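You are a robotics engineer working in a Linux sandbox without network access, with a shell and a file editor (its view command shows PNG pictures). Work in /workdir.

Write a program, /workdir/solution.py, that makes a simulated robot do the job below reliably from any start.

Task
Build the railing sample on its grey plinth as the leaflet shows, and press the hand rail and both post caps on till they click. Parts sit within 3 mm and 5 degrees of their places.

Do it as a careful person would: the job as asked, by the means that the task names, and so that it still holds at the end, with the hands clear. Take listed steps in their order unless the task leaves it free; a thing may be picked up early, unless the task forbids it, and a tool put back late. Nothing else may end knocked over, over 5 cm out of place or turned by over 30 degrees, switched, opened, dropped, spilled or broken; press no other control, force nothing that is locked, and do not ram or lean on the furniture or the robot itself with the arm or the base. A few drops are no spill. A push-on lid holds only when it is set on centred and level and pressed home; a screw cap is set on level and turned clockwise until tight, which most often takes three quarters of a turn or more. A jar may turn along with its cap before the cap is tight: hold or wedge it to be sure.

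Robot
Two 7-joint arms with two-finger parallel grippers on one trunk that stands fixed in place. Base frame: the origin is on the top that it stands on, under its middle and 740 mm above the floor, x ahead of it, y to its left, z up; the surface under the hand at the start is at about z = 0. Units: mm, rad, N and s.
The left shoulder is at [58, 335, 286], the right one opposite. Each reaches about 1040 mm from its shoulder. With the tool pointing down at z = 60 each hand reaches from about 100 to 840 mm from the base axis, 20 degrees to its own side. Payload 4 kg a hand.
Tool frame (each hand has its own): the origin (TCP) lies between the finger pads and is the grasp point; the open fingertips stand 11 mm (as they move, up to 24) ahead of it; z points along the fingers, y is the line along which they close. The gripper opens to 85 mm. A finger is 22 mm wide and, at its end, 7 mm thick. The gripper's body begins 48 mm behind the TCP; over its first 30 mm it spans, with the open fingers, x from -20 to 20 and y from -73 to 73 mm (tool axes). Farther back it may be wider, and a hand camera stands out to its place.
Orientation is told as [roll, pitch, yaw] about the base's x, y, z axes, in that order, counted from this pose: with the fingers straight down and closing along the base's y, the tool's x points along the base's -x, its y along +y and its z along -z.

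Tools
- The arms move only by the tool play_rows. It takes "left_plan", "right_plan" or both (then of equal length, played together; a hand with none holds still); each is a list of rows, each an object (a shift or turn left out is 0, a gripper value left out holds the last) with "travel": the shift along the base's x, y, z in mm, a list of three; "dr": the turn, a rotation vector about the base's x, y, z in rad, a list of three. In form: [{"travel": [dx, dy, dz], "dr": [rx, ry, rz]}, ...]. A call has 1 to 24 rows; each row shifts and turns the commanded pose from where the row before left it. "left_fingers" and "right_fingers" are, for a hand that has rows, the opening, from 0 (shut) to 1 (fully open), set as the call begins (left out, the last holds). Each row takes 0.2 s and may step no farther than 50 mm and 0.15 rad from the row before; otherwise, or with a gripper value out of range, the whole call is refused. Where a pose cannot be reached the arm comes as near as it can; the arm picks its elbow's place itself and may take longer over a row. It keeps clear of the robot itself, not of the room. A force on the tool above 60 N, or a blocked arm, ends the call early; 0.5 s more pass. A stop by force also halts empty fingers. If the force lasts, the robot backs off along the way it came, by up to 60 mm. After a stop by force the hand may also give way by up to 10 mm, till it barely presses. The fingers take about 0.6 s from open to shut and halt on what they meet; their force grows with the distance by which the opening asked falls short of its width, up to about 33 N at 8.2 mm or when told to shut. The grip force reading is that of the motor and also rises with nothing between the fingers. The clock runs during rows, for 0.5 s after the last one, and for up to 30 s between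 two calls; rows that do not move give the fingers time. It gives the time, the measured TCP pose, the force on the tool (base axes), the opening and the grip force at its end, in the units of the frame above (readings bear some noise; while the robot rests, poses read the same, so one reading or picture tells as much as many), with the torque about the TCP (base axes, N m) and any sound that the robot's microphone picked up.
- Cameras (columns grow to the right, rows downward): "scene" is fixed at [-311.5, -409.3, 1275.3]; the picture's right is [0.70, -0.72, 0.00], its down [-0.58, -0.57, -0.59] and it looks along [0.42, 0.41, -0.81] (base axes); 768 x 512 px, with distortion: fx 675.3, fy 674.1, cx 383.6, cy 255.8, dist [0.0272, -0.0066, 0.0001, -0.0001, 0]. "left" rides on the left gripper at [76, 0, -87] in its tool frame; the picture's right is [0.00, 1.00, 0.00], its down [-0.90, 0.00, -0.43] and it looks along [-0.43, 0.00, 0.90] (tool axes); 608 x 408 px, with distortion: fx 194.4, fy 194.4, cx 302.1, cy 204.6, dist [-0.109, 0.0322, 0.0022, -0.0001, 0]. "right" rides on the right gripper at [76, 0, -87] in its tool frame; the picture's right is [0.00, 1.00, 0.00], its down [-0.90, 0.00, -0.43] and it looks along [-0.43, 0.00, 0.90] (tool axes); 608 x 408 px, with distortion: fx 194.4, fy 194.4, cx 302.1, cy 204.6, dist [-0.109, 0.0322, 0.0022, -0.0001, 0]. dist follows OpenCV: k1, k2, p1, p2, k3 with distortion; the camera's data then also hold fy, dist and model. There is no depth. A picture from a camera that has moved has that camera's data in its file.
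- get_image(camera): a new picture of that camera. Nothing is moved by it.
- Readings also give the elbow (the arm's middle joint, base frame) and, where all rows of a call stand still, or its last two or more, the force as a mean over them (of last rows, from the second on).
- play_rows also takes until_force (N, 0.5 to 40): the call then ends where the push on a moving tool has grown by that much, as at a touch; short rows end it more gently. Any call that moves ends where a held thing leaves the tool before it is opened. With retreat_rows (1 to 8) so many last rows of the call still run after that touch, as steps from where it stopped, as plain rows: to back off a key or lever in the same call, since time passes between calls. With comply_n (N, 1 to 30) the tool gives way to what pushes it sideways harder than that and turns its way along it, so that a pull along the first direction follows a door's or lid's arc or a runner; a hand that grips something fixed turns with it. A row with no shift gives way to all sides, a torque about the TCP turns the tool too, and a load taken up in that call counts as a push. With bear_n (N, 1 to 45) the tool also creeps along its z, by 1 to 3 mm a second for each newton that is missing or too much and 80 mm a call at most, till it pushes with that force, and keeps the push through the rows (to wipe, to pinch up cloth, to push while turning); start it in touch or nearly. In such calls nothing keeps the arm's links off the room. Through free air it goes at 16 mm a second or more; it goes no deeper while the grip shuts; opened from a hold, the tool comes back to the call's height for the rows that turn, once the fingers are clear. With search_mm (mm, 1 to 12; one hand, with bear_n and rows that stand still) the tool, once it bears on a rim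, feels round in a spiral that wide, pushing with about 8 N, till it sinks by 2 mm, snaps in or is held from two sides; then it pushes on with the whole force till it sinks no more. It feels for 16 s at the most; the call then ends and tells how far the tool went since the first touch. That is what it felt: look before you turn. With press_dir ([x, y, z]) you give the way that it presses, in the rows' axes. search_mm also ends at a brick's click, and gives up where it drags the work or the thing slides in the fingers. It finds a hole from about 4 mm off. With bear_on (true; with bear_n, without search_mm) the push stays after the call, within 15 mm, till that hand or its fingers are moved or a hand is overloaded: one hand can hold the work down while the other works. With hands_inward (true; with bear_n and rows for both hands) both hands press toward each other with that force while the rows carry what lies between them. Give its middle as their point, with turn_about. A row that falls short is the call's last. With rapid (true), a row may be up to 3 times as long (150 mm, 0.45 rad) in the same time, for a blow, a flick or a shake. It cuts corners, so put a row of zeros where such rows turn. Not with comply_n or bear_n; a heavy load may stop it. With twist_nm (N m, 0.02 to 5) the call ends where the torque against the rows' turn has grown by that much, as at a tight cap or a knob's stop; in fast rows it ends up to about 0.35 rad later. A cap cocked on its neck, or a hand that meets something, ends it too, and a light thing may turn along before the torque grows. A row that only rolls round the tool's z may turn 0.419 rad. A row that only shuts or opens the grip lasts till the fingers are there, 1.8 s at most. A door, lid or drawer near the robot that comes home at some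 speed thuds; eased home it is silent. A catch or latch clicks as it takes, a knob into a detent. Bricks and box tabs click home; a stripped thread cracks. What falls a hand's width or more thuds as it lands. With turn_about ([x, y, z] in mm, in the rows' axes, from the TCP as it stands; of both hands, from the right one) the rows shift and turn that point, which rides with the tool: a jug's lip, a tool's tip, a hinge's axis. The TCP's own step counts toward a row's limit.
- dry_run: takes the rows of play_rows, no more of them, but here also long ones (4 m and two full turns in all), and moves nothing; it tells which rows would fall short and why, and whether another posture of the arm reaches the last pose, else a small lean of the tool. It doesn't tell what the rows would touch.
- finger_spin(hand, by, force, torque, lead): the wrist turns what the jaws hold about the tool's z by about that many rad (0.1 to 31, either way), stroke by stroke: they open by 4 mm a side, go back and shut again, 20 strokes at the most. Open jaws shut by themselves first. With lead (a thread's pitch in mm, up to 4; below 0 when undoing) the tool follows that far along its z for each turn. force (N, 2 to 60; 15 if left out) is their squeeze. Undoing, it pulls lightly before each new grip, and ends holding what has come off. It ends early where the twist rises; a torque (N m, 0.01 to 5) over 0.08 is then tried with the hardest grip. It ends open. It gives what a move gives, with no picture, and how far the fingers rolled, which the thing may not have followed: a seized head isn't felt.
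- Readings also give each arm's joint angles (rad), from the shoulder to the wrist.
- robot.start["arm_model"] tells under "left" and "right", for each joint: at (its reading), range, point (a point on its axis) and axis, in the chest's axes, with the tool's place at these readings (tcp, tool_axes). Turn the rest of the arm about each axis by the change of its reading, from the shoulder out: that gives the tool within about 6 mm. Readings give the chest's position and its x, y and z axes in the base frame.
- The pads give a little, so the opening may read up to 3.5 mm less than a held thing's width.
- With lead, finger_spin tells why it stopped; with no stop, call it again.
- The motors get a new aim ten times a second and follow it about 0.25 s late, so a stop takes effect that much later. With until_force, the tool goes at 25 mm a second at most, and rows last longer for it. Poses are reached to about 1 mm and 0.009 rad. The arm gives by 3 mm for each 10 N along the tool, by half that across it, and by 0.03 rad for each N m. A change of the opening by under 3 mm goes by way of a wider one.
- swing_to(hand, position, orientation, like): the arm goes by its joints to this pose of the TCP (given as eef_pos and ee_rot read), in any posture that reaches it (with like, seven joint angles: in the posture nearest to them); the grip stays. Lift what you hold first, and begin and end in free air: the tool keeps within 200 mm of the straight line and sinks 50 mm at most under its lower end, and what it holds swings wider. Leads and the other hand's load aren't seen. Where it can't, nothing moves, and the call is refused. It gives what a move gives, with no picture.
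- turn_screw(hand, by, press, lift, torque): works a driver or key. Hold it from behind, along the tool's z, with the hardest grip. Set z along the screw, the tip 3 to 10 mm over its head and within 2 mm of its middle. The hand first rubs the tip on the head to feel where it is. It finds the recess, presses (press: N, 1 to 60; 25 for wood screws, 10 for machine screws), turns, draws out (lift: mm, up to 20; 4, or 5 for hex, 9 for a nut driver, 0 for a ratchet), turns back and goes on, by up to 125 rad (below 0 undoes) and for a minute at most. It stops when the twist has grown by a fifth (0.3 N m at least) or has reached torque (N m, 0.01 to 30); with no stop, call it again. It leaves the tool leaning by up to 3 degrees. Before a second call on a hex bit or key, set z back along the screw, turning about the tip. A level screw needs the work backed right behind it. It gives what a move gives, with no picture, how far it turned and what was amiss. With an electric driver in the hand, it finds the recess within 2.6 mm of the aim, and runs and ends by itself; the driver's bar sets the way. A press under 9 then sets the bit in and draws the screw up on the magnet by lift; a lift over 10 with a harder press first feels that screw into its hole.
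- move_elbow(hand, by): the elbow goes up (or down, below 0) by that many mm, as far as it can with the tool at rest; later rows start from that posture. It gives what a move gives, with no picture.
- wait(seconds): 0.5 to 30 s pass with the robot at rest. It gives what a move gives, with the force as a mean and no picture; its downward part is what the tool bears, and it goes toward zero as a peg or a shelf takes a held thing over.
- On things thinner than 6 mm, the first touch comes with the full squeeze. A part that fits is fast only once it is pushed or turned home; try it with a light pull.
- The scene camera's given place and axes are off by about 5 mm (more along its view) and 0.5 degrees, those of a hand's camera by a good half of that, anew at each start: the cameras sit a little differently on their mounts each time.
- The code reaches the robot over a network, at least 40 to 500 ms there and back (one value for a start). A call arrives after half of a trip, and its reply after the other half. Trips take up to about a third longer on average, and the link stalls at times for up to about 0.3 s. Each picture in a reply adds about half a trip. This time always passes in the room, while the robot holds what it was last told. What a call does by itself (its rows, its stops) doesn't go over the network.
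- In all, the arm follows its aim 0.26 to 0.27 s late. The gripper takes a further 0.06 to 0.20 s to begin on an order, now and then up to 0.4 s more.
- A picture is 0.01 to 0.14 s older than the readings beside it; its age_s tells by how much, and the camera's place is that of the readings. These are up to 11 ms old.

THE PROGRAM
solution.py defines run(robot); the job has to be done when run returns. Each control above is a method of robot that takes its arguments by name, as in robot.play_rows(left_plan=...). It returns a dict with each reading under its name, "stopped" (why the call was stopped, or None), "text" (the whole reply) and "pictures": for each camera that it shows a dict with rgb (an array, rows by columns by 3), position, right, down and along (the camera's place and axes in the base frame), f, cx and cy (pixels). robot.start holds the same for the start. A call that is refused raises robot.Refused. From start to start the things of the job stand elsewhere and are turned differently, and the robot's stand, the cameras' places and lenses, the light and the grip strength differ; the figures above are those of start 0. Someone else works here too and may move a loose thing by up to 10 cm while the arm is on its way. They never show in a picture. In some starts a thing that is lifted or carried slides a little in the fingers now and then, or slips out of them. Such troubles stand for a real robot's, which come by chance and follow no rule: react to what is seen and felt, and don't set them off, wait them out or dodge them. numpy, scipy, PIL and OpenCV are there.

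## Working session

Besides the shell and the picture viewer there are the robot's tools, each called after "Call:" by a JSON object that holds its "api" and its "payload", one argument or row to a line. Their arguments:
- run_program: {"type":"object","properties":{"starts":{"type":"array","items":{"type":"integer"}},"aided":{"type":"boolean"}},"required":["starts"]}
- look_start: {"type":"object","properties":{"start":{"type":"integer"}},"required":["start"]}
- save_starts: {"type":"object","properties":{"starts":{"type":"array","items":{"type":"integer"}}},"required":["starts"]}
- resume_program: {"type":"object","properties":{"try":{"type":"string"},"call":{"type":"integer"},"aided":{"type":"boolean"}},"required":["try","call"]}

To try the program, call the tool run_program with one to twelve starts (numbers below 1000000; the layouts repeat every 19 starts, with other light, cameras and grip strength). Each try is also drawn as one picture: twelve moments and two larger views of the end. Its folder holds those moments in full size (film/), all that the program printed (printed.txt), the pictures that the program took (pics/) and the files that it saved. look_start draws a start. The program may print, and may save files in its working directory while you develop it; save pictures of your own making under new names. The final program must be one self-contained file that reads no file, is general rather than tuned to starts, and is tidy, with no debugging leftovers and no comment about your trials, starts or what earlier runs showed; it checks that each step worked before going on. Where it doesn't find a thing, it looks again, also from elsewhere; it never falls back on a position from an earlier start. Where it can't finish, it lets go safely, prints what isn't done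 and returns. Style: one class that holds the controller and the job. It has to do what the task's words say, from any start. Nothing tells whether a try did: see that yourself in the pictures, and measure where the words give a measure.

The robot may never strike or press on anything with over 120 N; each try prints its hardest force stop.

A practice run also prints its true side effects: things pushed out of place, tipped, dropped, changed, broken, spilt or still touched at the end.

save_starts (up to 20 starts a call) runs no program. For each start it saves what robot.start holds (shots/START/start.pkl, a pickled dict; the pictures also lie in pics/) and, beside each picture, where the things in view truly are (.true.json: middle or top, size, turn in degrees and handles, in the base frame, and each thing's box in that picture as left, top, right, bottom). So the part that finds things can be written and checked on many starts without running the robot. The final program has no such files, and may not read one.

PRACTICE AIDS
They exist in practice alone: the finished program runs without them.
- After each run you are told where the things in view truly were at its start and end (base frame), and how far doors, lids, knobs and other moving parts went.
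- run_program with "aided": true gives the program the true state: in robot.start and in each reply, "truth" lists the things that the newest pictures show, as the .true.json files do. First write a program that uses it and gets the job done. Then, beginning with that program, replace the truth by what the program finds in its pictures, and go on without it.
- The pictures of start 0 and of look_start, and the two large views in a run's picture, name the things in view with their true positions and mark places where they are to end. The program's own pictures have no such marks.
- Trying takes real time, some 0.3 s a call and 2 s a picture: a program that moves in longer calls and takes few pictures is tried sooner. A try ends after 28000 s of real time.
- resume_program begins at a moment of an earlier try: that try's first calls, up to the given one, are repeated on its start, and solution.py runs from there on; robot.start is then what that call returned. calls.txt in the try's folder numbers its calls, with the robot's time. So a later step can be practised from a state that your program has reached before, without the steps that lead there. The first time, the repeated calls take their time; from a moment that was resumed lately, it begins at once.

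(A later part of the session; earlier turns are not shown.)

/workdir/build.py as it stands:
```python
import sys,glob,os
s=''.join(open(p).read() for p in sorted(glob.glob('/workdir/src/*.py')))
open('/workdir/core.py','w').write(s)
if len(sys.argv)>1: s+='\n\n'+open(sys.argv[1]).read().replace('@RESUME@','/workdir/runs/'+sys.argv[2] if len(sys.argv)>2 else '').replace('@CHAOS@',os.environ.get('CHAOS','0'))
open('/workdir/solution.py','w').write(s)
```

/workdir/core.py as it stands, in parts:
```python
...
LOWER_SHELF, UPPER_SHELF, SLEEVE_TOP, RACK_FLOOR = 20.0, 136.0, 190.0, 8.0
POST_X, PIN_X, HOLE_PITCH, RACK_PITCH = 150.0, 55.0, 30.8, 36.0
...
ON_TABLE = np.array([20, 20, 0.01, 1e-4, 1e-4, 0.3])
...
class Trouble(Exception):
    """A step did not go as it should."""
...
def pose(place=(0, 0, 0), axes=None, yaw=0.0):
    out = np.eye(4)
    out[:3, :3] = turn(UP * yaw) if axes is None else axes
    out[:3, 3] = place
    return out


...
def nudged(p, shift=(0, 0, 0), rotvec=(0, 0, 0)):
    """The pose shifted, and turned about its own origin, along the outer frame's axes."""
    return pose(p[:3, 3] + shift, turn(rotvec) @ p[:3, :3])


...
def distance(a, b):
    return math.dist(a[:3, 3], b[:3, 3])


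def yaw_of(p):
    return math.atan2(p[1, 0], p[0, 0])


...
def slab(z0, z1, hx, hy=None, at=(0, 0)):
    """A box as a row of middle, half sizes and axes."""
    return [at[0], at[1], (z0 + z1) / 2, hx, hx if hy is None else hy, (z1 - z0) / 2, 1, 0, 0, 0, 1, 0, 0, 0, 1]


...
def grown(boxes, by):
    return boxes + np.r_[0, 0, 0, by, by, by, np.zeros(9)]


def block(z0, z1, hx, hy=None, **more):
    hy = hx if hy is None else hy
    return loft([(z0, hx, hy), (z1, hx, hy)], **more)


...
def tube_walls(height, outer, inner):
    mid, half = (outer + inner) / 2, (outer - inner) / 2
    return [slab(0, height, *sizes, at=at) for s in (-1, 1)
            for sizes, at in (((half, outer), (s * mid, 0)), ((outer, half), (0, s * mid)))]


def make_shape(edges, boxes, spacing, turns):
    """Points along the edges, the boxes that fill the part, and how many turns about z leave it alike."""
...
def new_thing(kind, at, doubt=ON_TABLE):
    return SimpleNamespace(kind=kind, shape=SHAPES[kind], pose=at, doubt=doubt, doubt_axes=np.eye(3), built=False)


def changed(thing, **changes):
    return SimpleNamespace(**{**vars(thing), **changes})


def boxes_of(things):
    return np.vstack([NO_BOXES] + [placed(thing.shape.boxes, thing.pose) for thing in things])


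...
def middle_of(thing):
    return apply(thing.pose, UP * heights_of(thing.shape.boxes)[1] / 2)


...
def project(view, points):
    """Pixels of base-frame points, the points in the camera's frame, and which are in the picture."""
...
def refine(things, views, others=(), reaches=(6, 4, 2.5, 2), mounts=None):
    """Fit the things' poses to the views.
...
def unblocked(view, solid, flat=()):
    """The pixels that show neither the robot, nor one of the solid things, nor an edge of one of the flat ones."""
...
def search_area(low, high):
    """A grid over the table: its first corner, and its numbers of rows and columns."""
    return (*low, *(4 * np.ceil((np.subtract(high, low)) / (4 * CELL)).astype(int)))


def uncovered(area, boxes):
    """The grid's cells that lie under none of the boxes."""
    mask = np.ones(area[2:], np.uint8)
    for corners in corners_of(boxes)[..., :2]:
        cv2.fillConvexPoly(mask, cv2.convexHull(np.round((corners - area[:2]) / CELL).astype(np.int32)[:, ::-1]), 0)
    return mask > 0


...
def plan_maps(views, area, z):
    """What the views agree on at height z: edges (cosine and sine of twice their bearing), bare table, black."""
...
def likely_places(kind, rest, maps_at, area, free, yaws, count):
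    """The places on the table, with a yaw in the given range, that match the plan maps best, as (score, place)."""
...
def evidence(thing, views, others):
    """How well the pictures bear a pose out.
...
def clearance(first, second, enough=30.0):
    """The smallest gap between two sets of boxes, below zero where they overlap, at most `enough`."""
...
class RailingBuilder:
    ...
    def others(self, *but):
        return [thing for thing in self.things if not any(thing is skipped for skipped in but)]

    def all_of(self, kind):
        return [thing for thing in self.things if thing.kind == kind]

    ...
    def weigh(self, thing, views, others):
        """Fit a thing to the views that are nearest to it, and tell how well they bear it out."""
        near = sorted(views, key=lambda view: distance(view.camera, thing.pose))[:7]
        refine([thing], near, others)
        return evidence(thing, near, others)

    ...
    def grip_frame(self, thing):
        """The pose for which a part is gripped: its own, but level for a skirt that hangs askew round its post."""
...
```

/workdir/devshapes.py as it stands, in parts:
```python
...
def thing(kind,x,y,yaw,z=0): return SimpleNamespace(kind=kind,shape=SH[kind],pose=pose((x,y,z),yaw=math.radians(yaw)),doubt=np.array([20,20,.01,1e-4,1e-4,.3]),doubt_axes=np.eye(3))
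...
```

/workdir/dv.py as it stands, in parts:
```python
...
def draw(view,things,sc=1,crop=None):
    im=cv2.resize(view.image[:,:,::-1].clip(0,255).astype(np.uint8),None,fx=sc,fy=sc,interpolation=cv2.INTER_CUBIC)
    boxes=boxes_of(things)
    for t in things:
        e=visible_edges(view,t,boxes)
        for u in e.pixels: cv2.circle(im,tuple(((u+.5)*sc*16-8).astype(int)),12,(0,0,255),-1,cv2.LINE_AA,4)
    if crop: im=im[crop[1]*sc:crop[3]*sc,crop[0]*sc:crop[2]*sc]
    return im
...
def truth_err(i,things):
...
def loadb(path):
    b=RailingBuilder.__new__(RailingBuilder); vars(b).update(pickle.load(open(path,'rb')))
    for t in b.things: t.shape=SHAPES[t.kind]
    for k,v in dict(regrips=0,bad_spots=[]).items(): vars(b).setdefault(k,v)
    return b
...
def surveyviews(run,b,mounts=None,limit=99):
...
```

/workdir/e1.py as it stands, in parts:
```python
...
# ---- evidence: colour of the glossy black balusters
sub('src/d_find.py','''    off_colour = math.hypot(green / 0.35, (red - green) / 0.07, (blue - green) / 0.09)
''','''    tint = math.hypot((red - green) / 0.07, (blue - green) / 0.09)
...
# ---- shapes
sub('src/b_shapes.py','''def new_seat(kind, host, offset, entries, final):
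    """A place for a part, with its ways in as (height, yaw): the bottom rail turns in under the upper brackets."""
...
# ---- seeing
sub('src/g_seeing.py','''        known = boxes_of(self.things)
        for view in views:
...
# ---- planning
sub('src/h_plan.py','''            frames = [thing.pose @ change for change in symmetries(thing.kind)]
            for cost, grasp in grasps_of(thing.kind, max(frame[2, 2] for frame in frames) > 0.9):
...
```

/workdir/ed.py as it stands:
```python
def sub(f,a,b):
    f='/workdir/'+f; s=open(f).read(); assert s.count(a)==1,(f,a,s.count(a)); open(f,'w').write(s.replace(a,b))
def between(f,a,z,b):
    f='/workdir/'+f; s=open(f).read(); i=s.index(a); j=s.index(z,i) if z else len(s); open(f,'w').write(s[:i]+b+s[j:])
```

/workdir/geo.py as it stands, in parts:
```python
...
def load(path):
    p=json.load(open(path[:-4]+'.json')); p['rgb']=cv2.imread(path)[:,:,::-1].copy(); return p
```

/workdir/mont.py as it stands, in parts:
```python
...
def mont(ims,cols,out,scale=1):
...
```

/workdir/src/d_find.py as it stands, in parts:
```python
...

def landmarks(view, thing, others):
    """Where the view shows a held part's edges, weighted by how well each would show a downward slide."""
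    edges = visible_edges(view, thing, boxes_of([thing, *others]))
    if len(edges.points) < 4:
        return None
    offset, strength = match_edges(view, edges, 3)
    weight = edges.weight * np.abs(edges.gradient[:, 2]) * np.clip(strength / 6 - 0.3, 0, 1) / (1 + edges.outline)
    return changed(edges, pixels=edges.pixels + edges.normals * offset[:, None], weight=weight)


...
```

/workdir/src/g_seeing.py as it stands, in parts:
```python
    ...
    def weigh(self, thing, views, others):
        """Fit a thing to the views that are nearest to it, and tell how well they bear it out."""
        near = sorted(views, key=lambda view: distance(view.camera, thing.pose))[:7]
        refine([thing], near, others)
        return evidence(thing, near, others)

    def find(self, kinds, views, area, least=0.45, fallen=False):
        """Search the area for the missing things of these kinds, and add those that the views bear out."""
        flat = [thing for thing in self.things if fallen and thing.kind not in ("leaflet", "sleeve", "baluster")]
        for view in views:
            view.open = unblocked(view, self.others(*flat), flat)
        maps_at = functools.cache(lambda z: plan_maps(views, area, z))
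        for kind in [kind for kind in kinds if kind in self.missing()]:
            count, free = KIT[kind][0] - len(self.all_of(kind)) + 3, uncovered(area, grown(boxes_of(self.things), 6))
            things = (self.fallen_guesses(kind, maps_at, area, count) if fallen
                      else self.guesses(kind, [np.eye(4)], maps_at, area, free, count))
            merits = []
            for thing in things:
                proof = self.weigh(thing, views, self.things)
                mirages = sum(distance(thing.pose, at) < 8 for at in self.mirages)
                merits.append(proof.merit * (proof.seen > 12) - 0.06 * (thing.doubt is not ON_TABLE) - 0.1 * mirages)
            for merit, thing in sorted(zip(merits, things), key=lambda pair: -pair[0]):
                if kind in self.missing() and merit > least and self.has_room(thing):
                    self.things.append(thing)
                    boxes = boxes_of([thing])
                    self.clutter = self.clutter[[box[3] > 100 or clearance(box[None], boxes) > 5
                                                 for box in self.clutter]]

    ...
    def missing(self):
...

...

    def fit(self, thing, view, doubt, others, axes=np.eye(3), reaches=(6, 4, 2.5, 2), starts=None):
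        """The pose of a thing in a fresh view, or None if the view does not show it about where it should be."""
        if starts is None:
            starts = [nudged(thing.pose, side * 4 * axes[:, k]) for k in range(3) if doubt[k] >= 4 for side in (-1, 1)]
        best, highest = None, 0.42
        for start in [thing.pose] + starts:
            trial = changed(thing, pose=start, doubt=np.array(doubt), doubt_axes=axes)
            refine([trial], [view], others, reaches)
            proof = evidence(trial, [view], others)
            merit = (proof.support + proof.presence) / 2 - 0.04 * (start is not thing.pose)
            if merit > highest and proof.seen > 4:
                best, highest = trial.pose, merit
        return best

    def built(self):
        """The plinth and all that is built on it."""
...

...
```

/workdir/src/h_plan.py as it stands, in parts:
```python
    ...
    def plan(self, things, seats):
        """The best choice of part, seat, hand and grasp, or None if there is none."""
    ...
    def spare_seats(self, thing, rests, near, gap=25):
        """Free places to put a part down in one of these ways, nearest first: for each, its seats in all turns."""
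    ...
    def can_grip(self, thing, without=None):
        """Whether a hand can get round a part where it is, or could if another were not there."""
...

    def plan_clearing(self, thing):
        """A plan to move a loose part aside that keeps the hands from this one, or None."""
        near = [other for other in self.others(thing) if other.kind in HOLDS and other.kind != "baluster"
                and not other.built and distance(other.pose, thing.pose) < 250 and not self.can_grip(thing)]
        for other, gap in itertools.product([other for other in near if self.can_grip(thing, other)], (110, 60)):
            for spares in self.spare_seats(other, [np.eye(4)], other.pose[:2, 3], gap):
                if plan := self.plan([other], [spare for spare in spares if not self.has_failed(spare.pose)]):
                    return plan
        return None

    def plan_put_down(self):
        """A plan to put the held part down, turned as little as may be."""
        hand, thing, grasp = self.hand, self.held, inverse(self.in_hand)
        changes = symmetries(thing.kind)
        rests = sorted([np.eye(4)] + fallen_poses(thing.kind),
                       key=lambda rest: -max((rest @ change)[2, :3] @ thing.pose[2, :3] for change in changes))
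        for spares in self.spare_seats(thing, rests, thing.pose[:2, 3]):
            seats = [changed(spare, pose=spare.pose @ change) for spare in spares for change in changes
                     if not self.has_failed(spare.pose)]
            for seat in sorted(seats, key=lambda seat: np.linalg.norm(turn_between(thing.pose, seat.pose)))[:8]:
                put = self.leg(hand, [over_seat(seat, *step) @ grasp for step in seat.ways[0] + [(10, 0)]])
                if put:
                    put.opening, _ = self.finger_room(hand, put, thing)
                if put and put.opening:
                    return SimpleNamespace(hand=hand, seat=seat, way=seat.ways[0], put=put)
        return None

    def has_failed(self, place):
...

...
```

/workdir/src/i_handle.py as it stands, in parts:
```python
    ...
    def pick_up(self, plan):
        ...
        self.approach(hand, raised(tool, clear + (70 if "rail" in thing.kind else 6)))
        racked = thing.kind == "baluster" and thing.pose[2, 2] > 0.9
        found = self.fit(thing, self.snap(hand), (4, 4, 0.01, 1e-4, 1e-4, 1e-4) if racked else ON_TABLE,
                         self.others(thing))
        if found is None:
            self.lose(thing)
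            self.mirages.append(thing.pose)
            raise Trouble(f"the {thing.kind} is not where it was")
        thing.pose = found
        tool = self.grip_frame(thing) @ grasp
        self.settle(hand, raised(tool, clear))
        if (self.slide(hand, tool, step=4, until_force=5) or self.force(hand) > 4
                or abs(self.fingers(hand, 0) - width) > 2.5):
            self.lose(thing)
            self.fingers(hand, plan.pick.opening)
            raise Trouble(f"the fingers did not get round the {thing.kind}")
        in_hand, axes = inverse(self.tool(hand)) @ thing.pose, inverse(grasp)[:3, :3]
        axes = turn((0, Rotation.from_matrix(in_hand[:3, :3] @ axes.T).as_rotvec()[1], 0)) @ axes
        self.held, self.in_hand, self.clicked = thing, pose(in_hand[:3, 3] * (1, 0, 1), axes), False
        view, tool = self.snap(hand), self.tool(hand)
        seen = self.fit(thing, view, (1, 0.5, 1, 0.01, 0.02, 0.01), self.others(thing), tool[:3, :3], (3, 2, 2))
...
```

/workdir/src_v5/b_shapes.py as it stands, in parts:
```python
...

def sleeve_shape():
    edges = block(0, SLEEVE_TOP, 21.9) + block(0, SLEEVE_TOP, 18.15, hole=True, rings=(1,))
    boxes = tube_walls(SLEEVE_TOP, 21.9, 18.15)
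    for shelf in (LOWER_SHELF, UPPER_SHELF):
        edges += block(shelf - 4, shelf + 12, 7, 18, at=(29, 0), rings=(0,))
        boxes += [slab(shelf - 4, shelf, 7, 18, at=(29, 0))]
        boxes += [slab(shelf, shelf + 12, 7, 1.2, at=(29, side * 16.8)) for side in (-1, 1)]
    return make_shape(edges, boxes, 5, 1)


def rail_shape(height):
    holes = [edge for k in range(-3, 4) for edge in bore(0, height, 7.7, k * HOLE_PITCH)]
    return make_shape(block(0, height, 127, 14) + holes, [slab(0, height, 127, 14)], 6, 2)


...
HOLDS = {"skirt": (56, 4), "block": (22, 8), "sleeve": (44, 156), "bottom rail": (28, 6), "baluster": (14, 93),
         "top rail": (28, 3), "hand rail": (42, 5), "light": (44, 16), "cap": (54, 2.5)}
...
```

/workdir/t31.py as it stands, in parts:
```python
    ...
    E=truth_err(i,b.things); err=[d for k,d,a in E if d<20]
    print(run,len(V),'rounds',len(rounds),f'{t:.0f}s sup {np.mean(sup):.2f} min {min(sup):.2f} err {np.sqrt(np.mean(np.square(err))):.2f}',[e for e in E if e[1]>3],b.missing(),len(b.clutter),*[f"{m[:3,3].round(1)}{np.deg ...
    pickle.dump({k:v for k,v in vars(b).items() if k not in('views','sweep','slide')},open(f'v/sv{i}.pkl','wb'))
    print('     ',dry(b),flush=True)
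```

View /workdir/v/m.png

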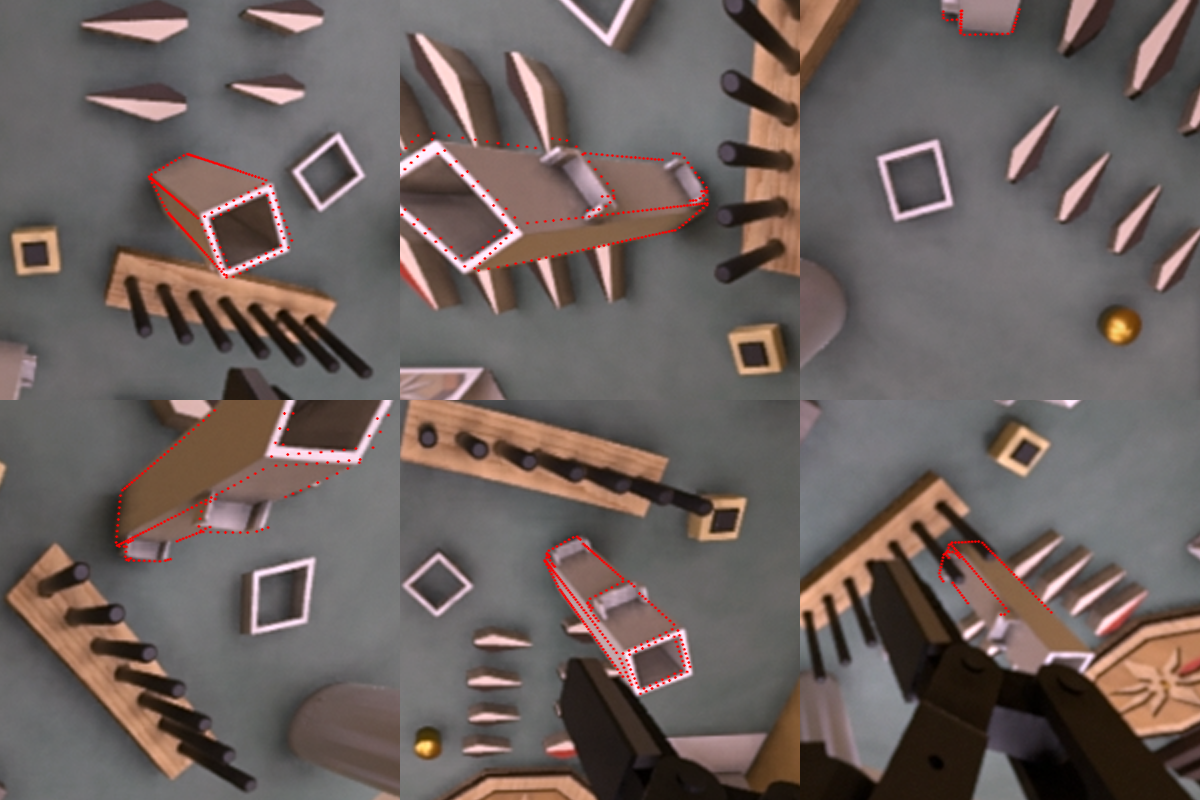

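```bash
cd /workdir && cat > t35.py <<'E'
from t31 import *
edges=[];boxes=[]
for shelf in (LOWER_SHELF, UPPER_SHELF):
    edges += block(shelf - 4, shelf + 12, 7, 18, at=(29, 0), rings=(0,))
    boxes += [slab(shelf - 4, shelf, 7, 18, at=(29, 0))]
    boxes += [slab(shelf, shelf + 12, 7, 1.2, at=(29, side * 16.8)) for side in (-1, 1)]
BR=make_shape(edges,boxes,5,1)
TUBE=make_shape(block(0, SLEEVE_TOP, 21.9),tube_walls(SLEEVE_TOP, 21.9, 18.15),5,4)
for run in sys.argv[1:]:
    i=int(run[9:]); b=loadb(f'v/sv{i}.pkl'); V=surveyviews(run,b,b.mounts,14)
    print(run,[e for e in truth_err(i,b.things) if e[0]=='sleeve'])
    for s in b.all_of('sleeve'):
        near=sorted(V,key=lambda v:distance(v.camera,s.pose))[:7]; A=[];B=[]
        for k in range(4):
            t=changed(s,pose=s.pose@pose(yaw=k*math.pi/2))
            A.append(evidence(t,near,b.others(s)).merit)
            e=evidence(changed(t,shape=BR),V,b.others(s)+[changed(t,shape=TUBE)]); B.append(f'{e.support:.2f}/{e.presence:.2f}/{e.seen:.0f}')
        print('   ',np.array(A),B)
E
python t35.py 019_start14 019_start12 019_start13 019_start1 019_start3 019_start4 015_start0 019_start5 019_start6 019_start8 019_start9 019_start15 018_start17 015_start7 015_start10 | sed 's/np.float64//g'
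```

```text
019_start14 [('sleeve', (0.5), 0), ('sleeve', (0.9), 0)]
    [0.91 0.75 0.73 0.72] ['0.84/0.84/36', '0.22/0.09/64', '0.23/0.05/76', '0.22/-0.03/53']
    [0.88 0.78 0.78 0.67] ['0.73/0.73/52', '0.26/0.05/31', '0.20/-0.07/32', '0.19/-0.00/65']
019_start12 [('sleeve', (0.8), 0), ('sleeve', (0.9), 0)]
    [0.89 0.64 0.69 0.85] ['0.80/0.80/38', '0.30/0.16/60', '0.30/0.07/34', '0.47/0.40/9']
    [0.86 0.49 0.73 0.81] ['0.78/0.78/31', '0.21/-0.02/56', '0.35/0.11/29', '0.31/-0.02/11']
019_start13 [('sleeve', (0.8), 0), ('sleeve', (0.4), 0)]
    [0.96 0.83 0.69 0.81] ['0.90/0.90/14', '0.34/0.09/17', '0.46/0.16/44', '0.26/0.09/37']
    [0.91 0.74 0.69 0.76] ['0.88/0.88/51', '0.13/-0.03/48', '0.25/0.00/75', '0.31/0.06/54']
019_start1 [('sleeve', (0.7), 0), ('sleeve', (278.6), 55)]
    [0.87 0.65 0.84 0.74] ['0.69/0.69/95', '0.19/-0.10/60', '0.32/-0.04/13', '0.25/0.06/51']
019_start3 [('sleeve', (0.3), 0), ('sleeve', (0.3), 0)]
    [0.92 0.73 0.69 0.68] ['0.94/0.94/11', '0.22/-0.05/45', '0.19/0.08/83', '0.22/-0.11/46']
    [0.89 0.77 0.63 0.68] ['0.93/0.93/25', '0.26/0.04/37', '0.16/-0.12/67', '0.17/-0.03/74']
019_start4 [('sleeve', (0.4), 0), ('sleeve', (0.6), 0)]
    [0.89 0.75 0.67 0.65] ['0.83/0.83/24', '0.27/-0.01/39', '0.17/-0.04/67', '0.16/-0.08/67']
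    [0.84 0.6  0.7  0.75] ['0.75/0.75/60', '0.24/0.00/75', '0.23/-0.06/43', '0.33/0.05/30']
015_start0 [('sleeve', (0.7), 0), ('sleeve', (0.9), 0)]
    [0.86 0.71 0.63 0.61] ['0.82/0.82/24', '0.27/0.02/35', '0.25/-0.03/57', '0.28/0.01/50']
    [0.88 0.78 0.71 0.66] ['0.76/0.76/36', '0.18/-0.10/25', '0.21/-0.01/49', '0.23/-0.06/50']
019_start5 [('sleeve', (0.6), 1), ('sleeve', (0.5), 0)]
    [0.94 0.78 0.68 0.78] ['0.97/0.97/24', '0.18/-0.01/55', '0.16/-0.08/82', '0.12/-0.12/45']
    [0.91 0.78 0.71 0.71] ['0.90/0.90/13', '0.28/0.19/32', '0.26/0.15/63', '0.18/0.03/50']
019_start6 [('sleeve', (0.4), 0), ('sleeve', (0.3), 0)]
    [0.88 0.75 0.78 0.71] ['0.79/0.79/56', '0.30/0.09/29', '0.31/-0.03/15', '0.22/0.07/41']
    [0.86 0.59 0.8  0.69] ['0.77/0.77/74', '0.19/-0.09/46', '0.26/-0.13/9', '0.16/-0.02/39']
019_start8 [('sleeve', (0.5), 0), ('sleeve', (0.4), 0)]
    [0.91 0.79 0.74 0.68] ['0.92/0.92/32', '0.26/-0.10/19', '0.23/0.03/48', '0.18/0.01/68']
    [0.87 0.73 0.79 0.5 ] ['0.79/0.79/40', '0.35/0.03/17', '0.59/0.09/6', '0.17/-0.09/27']
019_start9 [('sleeve', (0.4), 0), ('sleeve', (1.0), 0)]
    [0.88 0.7  0.77 0.72] ['0.81/0.81/66', '0.28/0.06/54', '0.35/-0.03/23', '0.20/-0.04/41']
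    [0.84 0.61 0.72 0.76] ['0.81/0.81/31', '0.20/0.02/53', '0.21/0.05/28', '0.22/-0.12/9']
019_start15 [('sleeve', (0.8), 0), ('sleeve', (0.5), 0)]
    [0.87 0.74 0.74 0.62] ['0.68/0.68/73', '0.20/-0.07/49', '0.20/-0.05/33', '0.24/-0.07/45']
    [0.89 0.73 0.71 0.7 ] ['0.80/0.80/65', '0.27/0.07/38', '0.27/-0.10/28', '0.24/-0.03/40']
018_start17 [('sleeve', (0.3), 0), ('sleeve', (0.3), 0)]
    [0.9  0.78 0.75 0.57] ['0.82/0.82/44', '0.34/-0.04/15', '0.24/0.07/36', '0.19/0.00/74']
    [0.82 0.67 0.6  0.68] ['0.82/0.82/52', '0.20/0.02/45', '0.20/-0.07/68', '0.18/0.02/71']
015_start7 [('sleeve', (0.6), 0), ('sleeve', (0.5), 1)]
    [0.91 0.73 0.66 0.68] ['0.97/0.97/6', '0.27/0.01/21', '0.20/0.12/73', '0.15/-0.09/35']
    [0.88 0.71 0.81 0.74] ['0.79/0.79/76', '0.23/0.05/46', '0.32/0.01/17', '0.17/-0.03/40']
015_start10 [('sleeve', (0.8), 0), ('sleeve', (0.4), 0)]
    [0.89 0.64 0.73 0.75] ['0.85/0.85/60', '0.29/0.08/78', '0.25/0.03/55', '0.30/0.05/37']
    [0.89 0.81 0.66 0.64] ['0.85/0.85/32', '0.31/0.09/22', '0.20/-0.01/67', '0.19/0.01/81']
```

```bash
cd /workdir && python - <<'E'
from ed import *
between('src/b_shapes.py','def sleeve_shape(','def rail_shape(','''def sleeve_shape(tube=True):
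    edges, boxes = [], []
    if tube:
        edges = block(0, SLEEVE_TOP, 21.9) + block(0, SLEEVE_TOP, 18.15, hole=True, rings=(1,))
        boxes = tube_walls(SLEEVE_TOP, 21.9, 18.15)
    for shelf in (LOWER_SHELF, UPPER_SHELF):
        edges += block(shelf - 4, shelf + 12, 7, 18, at=(29, 0), rings=(0,))
        boxes += [slab(shelf - 4, shelf, 7, 18, at=(29, 0))]
        boxes += [slab(shelf, shelf + 12, 7, 1.2, at=(29, side * 16.8)) for side in (-1, 1)]
    return make_shape(edges, boxes, 5, 1)


''')
sub('src/d_find.py','''def landmarks(''','''def turned_to_brackets(sleeve, views, others):
    """That quarter turn of a standing sleeve's pose at which the views show its brackets."""
    brackets = changed(sleeve_shape(tube=False), boxes=sleeve.shape.boxes)
    return max((sleeve.pose @ pose(yaw=quarter * math.pi / 2) for quarter in range(4)),
               key=lambda at: evidence(changed(sleeve, shape=brackets, pose=at), views, others).presence)


def landmarks(''')
sub('src/g_seeing.py','''        refine([thing], near, others)
        return evidence(thing, near, others)
''','''        refine([thing], near, others)
        if thing.kind == "sleeve" and 0.2 < evidence(thing, near, others).merit < 0.7:  # its double rim misleads
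            refine([thing], near, others, reaches=(14, 14, 14, 10, 10, 8, 6, 4, 2.5, 2))
        return evidence(thing, near, others)
''')
sub('src/g_seeing.py','''                    self.things.append(thing)
''','''                    if kind == "sleeve" and thing.pose[2, 2] > 0.9:
                        thing.pose = turned_to_brackets(thing, views, self.things)
                    self.things.append(thing)
''')
between('src/h_plan.py','    def plan_clearing(','    def plan_put_down(','''    def plan_clearing(self, thing):
        """A plan to move a loose part aside that keeps the hands from this one, or None."""
        if self.can_grip(thing):
            return None
        blockers = [other for other in self.others(thing, *self.built(), *self.all_of("baluster"))
                    if other.kind in HOLDS and distance(other.pose, thing.pose) < 250 and self.can_grip(thing, other)]
        for other, gap in itertools.product(blockers, (110, 60)):
            for spares in self.spare_seats(other, [np.eye(4)], other.pose[:2, 3], gap):
                if plan := self.plan([other], [spare for spare in spares if not self.has_failed(spare.pose)]):
                    return plan
        return None

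''')
sub('t31.py',"[e for e in E if e[1]>3]","[e for e in E if e[1]>3 or abs(e[2])>3]")
E
python build.py x_dev.py; export OMP_NUM_THREADS=1 OPENBLAS_NUM_THREADS=1
(python t31.py 019_start1 015_start2 015_start0 > v/a.txt 2>&1 &) ; python t31.py 018_start17 018_start1 019_start3 > v/b.txt 2>&1; sleep 45; cat v/a.txt v/b.txt
```

```text
019_start1 12 rounds 1 59s sup 0.81 min 0.68 err 0.63 [] [] 13 [ 1.6 -1.  -4.2][-0.2  0.1  0.2] [1.1 0.5 7.8][-0.1  0.1 -0.2]
      []
015_start2 12 rounds 1 61s sup 0.82 min 0.51 err 5.25 [('top rail', np.float64(16.5), -2)] [] 11 [ 1.3 -1.5 -6.6][ 0.1 -0.2 -0. ] [-3.5  1.   2.8][ 0.   0.4 -0. ]
      []
015_start0 14 rounds 1 70s sup 0.81 min 0.74 err 0.71 [] [] 13 [-2.1 -1.6  2.3][-0.4 -0.3  0.1] [-2.7  3.5  4.8][-0.1  0.2 -0.1]
      ['sleeve STOP[ 150. -200.]:3', 'light STOP[150. 220.]:9']
018_start17 12 rounds 1 59s sup 0.78 min 0.68 err 0.46 [] [] 13 [-0.7 -2.5 -3.7][-0.2  0.1 -0.1] [-0.5  1.  -1.5][ 0.   0.1 -0.4]
      []
018_start1 12 rounds 1 62s sup 0.81 min 0.69 err 0.59 [] [] 13 [ 1.6 -0.9 -4.2][-0.2  0.1  0.2] [1.2 0.4 7.8][-0.1  0.1 -0.2]
      []
019_start3 12 rounds 1 65s sup 0.78 min 0.51 err 0.57 [] [] 21 [-0.8  1.7 -1.1][ 0.1  0.2 -0.1] [ 3.5 -0.8 -2.6][-0.3 -0.1 -0.3]
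      ['bottom rail STOP[210. 340.]:5']
```

```bash
cd /workdir && cat > t36.py <<'E'
from t31 import *
run=sys.argv[1]; i=int(run[9:]); b=loadb(f'v/sv{i}.pkl'); V=surveyviews(run,b,b.mounts,14)
for x in b.things:
    if x.kind!='baluster': print(x.kind,x.pose[:2,3],round(math.degrees(yaw_of(x.pose)),1),round(evidence(x,sorted(V,key=lambda v:distance(v.camera,x.pose))[:7],b.others(x)).support,2))
print([(t['centre'],t['yaw']) for t in json.load(open(f'/workdir/shots/{i%19}/pics/000_scene.true.json'))['things'] if 'top' in t['name']])
t=b.all_of('top rail')[0]; near=sorted(V,key=lambda v:distance(v.camera,t.pose))[:4]
ims=[]
for v in near:
    u=project(v,middle_of(t))[0].astype(int).clip((140,140),(468,268)); ims.append(draw(v,[t],2,(u[0]-140,u[1]-140,u[0]+140,u[1]+140)))
mont(ims,2,'v/m.png',1)
E
python t36.py 019_start3; python t36.py 015_start2
```

```text
plinth [386.84 120.14] 90.1 0.79
leaflet [622.62 302.85] -0.3 0.51
hand rail [370.62 532.17] 150.3 0.64
bottom rail [402.62 360.59] 4.9 0.86
top rail [405.5  418.86] 1.3 0.71
rack [ 361.77 -290.29] 169.5 0.73
light [ 253.46 -170.51] 62.3 0.86
light [253.33  -1.41] 73.4 0.82
skirt [204.16  81.71] 77.6 0.85
skirt [144.33 -84.86] 17.4 0.81
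cap [220.29 186.35] 7.5 0.73
cap [ 48.86 204.16] 34.0 0.74
block [221.15 246.77] 7.1 0.88
block [127.02 107.34] 4.3 0.79
sleeve [ 608.74 -197.59] -4.1 0.91
sleeve [515.65 -57.97] -23.1 0.89
[([406.0, 419.0, 9.0], 1.0)]
plinth [387.    69.84] 90.1 0.78
leaflet [622.16 359.79] 0.1 0.9
hand rail [376.34 462.89] 175.5 0.69
bottom rail [391.86 335.64] 4.0 0.88
top rail [390.91 384.49] -1.9 0.51
rack [ 343.01 -293.19] 174.4 0.78
light [ 506.85 -166.86] 11.2 0.87
light [258.31  84.87] 6.3 0.84
skirt [ 274.11 -130.34] 51.0 0.82
skirt [237.8  203.98] 82.9 0.84
cap [486.82 551.97] 23.6 0.87
cap [ 91.67 166.63] 54.0 0.79
block [195.97 137.77] 84.5 0.9
block [222.93 -14.9 ] 26.7 0.87
sleeve [  88.27 -198.89] -107.8 0.91
sleeve [ 604.53 -102.17] -95.2 0.89
[([407.0, 388.0, 9.0], 0.0)]
```

View /workdir/v/m.png

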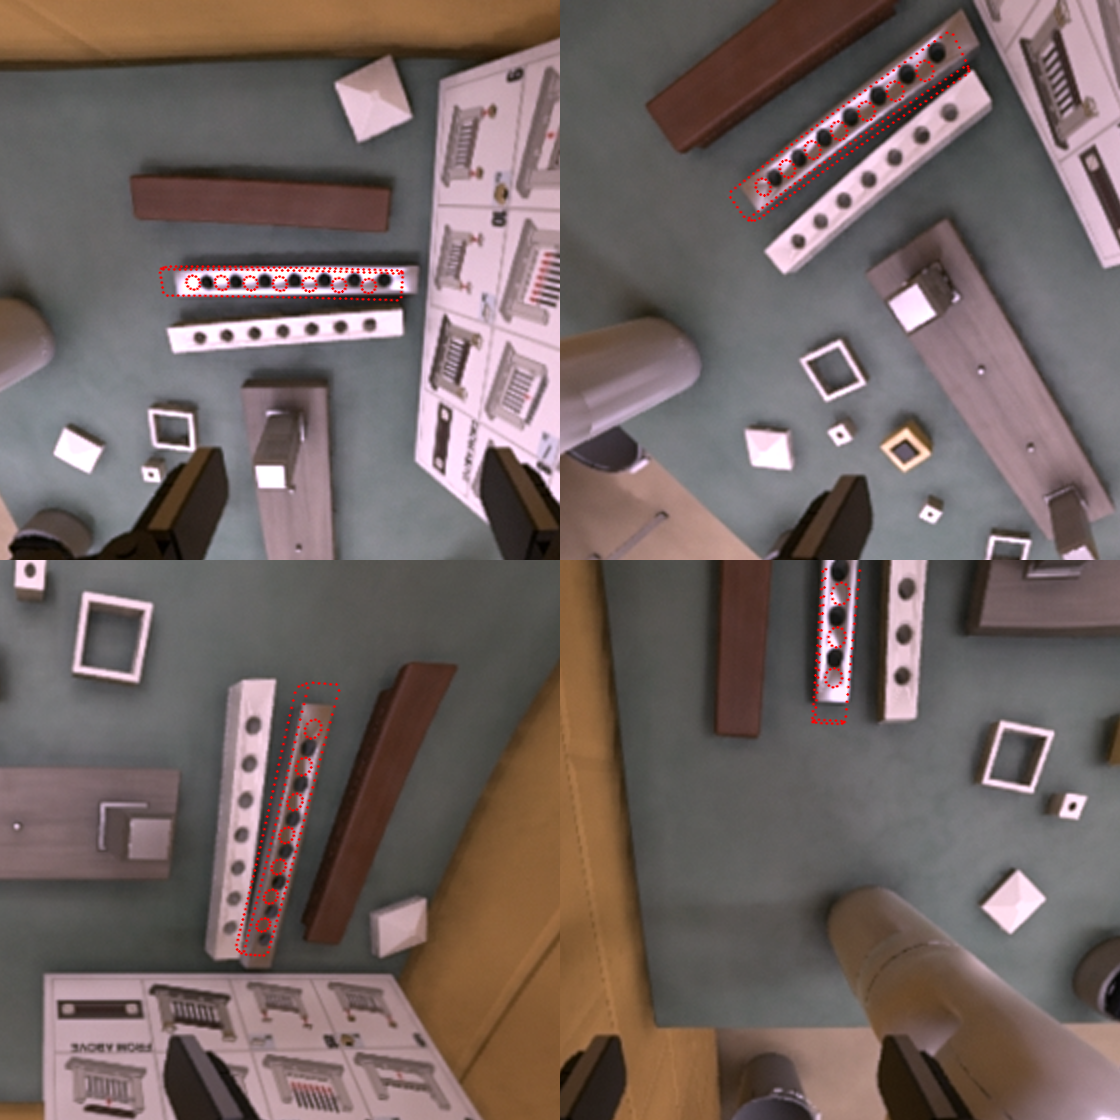

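```bash
cd /workdir && grep -h SURVEY runs/01[589]_*/log.txt | cut -c1-90; cat > t37.py <<'E'
from t31 import *
run=sys.argv[1]; i=int(run[9:]); b=loadb(f'v/sv{i}.pkl'); V=surveyviews(run,b,None,14)
b.things=b.all_of('plinth')
middle=b.far_y-500; area=search_area((-60,middle-700),(b.far_x,b.far_y))
for v in V: v.open=unblocked(v,[])
maps_at=functools.cache(lambda z:plan_maps(V,area,z)); free=uncovered(area,grown(boxes_of(b.things),6))
for s,p in likely_places('leaflet',np.eye(4),maps_at,area,free,(-.5,.5),8):
    t=new_thing('leaflet',p); e=b.weigh(t,V,b.things); print(round(s,2),p[:2,3],round(math.degrees(yaw_of(p))),t.pose[:2,3],round(e.support,2),round(e.merit,2),round(e.seen))
E
python t37.py 019_start3
```

```text
SURVEY [('plinth', [336.7, 219.5], 90.0), ('leaflet', [572.3, 509.4], 0.0), ('hand rail', 
SURVEY [('plinth', [387.1, 170.1], 90.1), ('leaflet', [622.7, 460.4], 0.1), ('hand rail', 
SURVEY [('plinth', [387.1, 69.9], 90.0), ('leaflet', [622.2, 359.9], 0.1), ('hand rail', [
SURVEY [('plinth', [386.3, -30.0], 90.0), ('leaflet', [627.5, 239.6], -0.1), ('hand rail',
SURVEY [('plinth', [387.0, 119.6], 90.0), ('leaflet', [622.3, 409.6], 0.1), ('hand rail', 
SURVEY [('plinth', [337.1, 319.8], 90.1), ('leaflet', [571.8, 609.5], 0.2), ('hand rail', 
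SURVEY [('plinth', [336.5, 519.9], 90.0), ('leaflet', [571.9, 810.1], 0.1), ('hand rail', 
SURVEY [('plinth', [336.9, 119.5], 90.0), ('leaflet', [572.7, 409.5], 0.0), ('hand rail', 
SURVEY [('plinth', [386.9, 169.5], 90.1), ('leaflet', [622.2, 459.5], 0.1), ('hand rail', 
SURVEY [('plinth', [387.0, 469.8], 90.0), ('leaflet', [622.4, 759.5], 0.1), ('hand rail', 
SURVEY [('plinth', [386.9, 120.1], 90.1), ('leaflet', [622.5, 303.2], 0.1), ('hand rail', 
SURVEY [('plinth', [386.8, 170.7], 90.1), ('leaflet', [622.4, 460.6], 0.0), ('hand rail', 
SURVEY [('plinth', [386.8, 69.9], 90.1), ('leaflet', [623.8, 346.4], 0.0), ('hand rail', [
SURVEY [('plinth', [386.4, 169.9], 90.0), ('leaflet', [621.6, 460.0], 0.0), ('hand rail', 
SURVEY [('plinth', [387.0, 119.8], 90.1), ('leaflet', [622.2, 409.8], 0.1), ('hand rail', 
SURVEY [('plinth', [337.1, 319.9], 90.1), ('leaflet', [571.8, 609.6], 0.1), ('hand rail', 
SURVEY [('plinth', [336.5, 520.0], 90.0), ('leaflet', [571.8, 810.1], 0.1), ('hand rail', 
SURVEY [('plinth', [336.9, 119.6], 90.1), ('leaflet', [572.6, 409.6], 0.1), ('hand rail', 
SURVEY [('plinth', [386.8, 169.5], 90.0), ('leaflet', [622.2, 459.5], 0.1), ('hand rail', 
SURVEY [('plinth', [386.8, 120.0], 90.1), ('leaflet', [622.4, 303.2], 0.1), ('hand rail', 
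SURVEY [('plinth', [386.8, 170.7], 90.1), ('leaflet', [622.3, 460.6], 0.0), ('hand rail', 
SURVEY [('plinth', [386.7, 69.9], 90.1), ('leaflet', [623.7, 346.3], 0.1), ('hand rail', [
SURVEY [('plinth', [386.7, 469.8], 90.1), ('leaflet', [621.7, 759.8], 0.1), ('hand rail', 
SURVEY [('plinth', [386.7, 169.9], 90.1), ('leaflet', [624.3, 395.2], 0.7), ('hand rail', 
SURVEY [('plinth', [386.4, 170.0], 90.0), ('leaflet', [621.5, 460.2], 0.0), ('hand rail', 
0.49 [617.5 407.5] 2 [618.57 408.59] 0.5 0.5 131
0.48 [582.5 395. ] 0 [583.3  394.85] 0.17 0.17 152
0.42 [622.5 302.5] 0 [622.35 302.47] 0.55 0.55 170
0.41 [582.5 312.5] 1 [582.36 311.32] 0.16 0.16 182
0.4 [672.5 125. ] 27 [672.26 123.98] 0.13 0.09 161
0.4 [675.  107.5] 26 [675.08 107.84] 0.12 0.01 164
0.39 [622.5 325. ] 0 [622.4  325.25] 0.49 0.42 165
0.38 [622.5 352.5] 0 [622.45 353.  ] 0.47 0.47 159
```

```bash
cd /workdir && python - <<'E'
from ed import *
sub('src/d_find.py','''def turned_to_brackets(''','''def lookalikes(thing, count):
    """Poses that a picture could take for that of a long thing: the same, shifted along its length."""
    extent = np.ptp(thing.shape.points, axis=0)
    along = np.eye(3)[extent.argmax()] * HOLE_PITCH / 4
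    return [thing.pose @ pose(k * along) for k in range(-count, count + 1) if k and extent.max() > 200]


def turned_to_brackets(''')
sub('src/g_seeing.py','''        if thing.kind == "sleeve" and 0.2 < evidence(thing, near, others).merit < 0.7:  # its double rim misleads
''','''        if thing.kind in ("sleeve", "leaflet") and 0.2 < evidence(thing, near, others).merit < 0.7:
''')
sub('src/g_seeing.py','''                    if kind == "sleeve" and thing.pose[2, 2] > 0.9:
                        thing.pose = turned_to_brackets(thing, views, self.things)
                    self.things.append(thing)
                    boxes = boxes_of([thing])
                    self.clutter = self.clutter[[box[3] > 100 or clearance(box[None], boxes) > 5
                                                 for box in self.clutter]]
''','''                    self.take_in(thing, views)

    def take_in(self, thing, views):
        """Add a thing to the list, in the best of the poses that look much like its own."""
        trials = [thing] + [changed(thing, pose=at) for at in lookalikes(thing, 4)]
        thing = max(trials, key=lambda trial: self.weigh(trial, views, self.things).presence)
        if thing.kind == "sleeve" and thing.pose[2, 2] > 0.9:
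            thing.pose = turned_to_brackets(thing, views, self.things)
        self.things.append(thing)
        boxes = boxes_of([thing])
        self.clutter = self.clutter[[box[3] > 100 or clearance(box[None], boxes) > 5 for box in self.clutter]]
''')
between('src/g_seeing.py','    def fit(','        best, highest = None','''    def fit(self, thing, view, doubt, others, axes=np.eye(3), reaches=(6, 4, 2.5, 2), starts=None):
        """The pose of a thing in a fresh view, or None if the view does not show it about where it should be."""
        if starts is None:
            starts = [nudged(thing.pose, side * 4 * axes[:, k]) for k in range(3) if doubt[k] >= 4 for side in (-1, 1)]
            starts += lookalikes(thing, 12) if doubt is ON_TABLE else []
''')
sub('src/i_handle.py','''        thing.pose = found
        tool = self.grip_frame(thing) @ grasp
''','''        thing.pose = found
        if distance(found, plan.frame) > 12:
            raise Trouble(f"the {thing.kind} has been moved")
        tool = self.grip_frame(thing) @ grasp
''')
sub('t31.py',"b.missing(),len","b.missing(),[(t.pose-b.things[0].pose)[:2,3].round() for t in b.all_of('leaflet')],len")
E
python build.py x_dev.py; export OMP_NUM_THREADS=1 OPENBLAS_NUM_THREADS=1
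(python t31.py 015_start2 019_start8 015_start7 > v/a.txt 2>&1 &) ; python t31.py 019_start3 019_start5 019_start14 > v/b.txt 2>&1; sleep 20; cat v/a.txt v/b.txt
```

```text
015_start2 12 rounds 1 75s sup 0.84 min 0.69 err 0.64 [] [] [array([235., 290.])] 11 [ 1.3 -1.6 -6.6][ 0.  -0.2 -0. ] [-3.5  1.   2.8][ 0.   0.4 -0. ]
      []
019_start8 12 rounds 1 79s sup 0.82 min 0.70 err 0.45 [] [] [array([238., 225.])] 15 [-0.6 -2.1 -1.1][-0.2  0.3  0.1] [ 0.9 -1.  -1.3][ 0.   0.3 -0.1]
      []
015_start7 12 rounds 1 56s sup 0.85 min 0.72 err 0.90 [] [] [array([241., 270.])] 13 [-2.1  0.4  0.1][-0.3  0.   0.1] [ 3.7 -0.3  2. ][ 0.1 -0.   0.1]
      []
019_start3 12 rounds 1 75s sup 0.81 min 0.64 err 0.56 [] [] [array([235., 290.])] 13 [-0.8  1.7 -1. ][ 0.1  0.2 -0.1] [ 3.5 -0.8 -2.6][-0.3 -0.1 -0.3]
      ['bottom rail STOP[210. 340.]:5']
019_start5 12 rounds 1 79s sup 0.83 min 0.69 err 0.60 [] [] [array([237., 276.])] 11 [ 3.3 -1.8 -2.2][-0.1 -0.1  0. ] [0.  1.  3.9][-0.2  0.2  0. ]
      []
019_start14 14 rounds 1 59s sup 0.84 min 0.76 err 0.76 [] [] [array([235., 290.])] 13 [ 3.3 -2.   7.3][-0.2  0.2 -0.1] [0.3 0.4 1.2][-0.   0.4 -0.2]
      ['hand rail STOP[210. 280.]:8']
```

```bash
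cd /workdir && rm -rf src_v6 && cp -r src src_v6 && python build.py x_dev.py && python -c "import ast;ast.parse(open('solution.py').read())" && awk 'length>120' core.py
```

```text
(no output)
```

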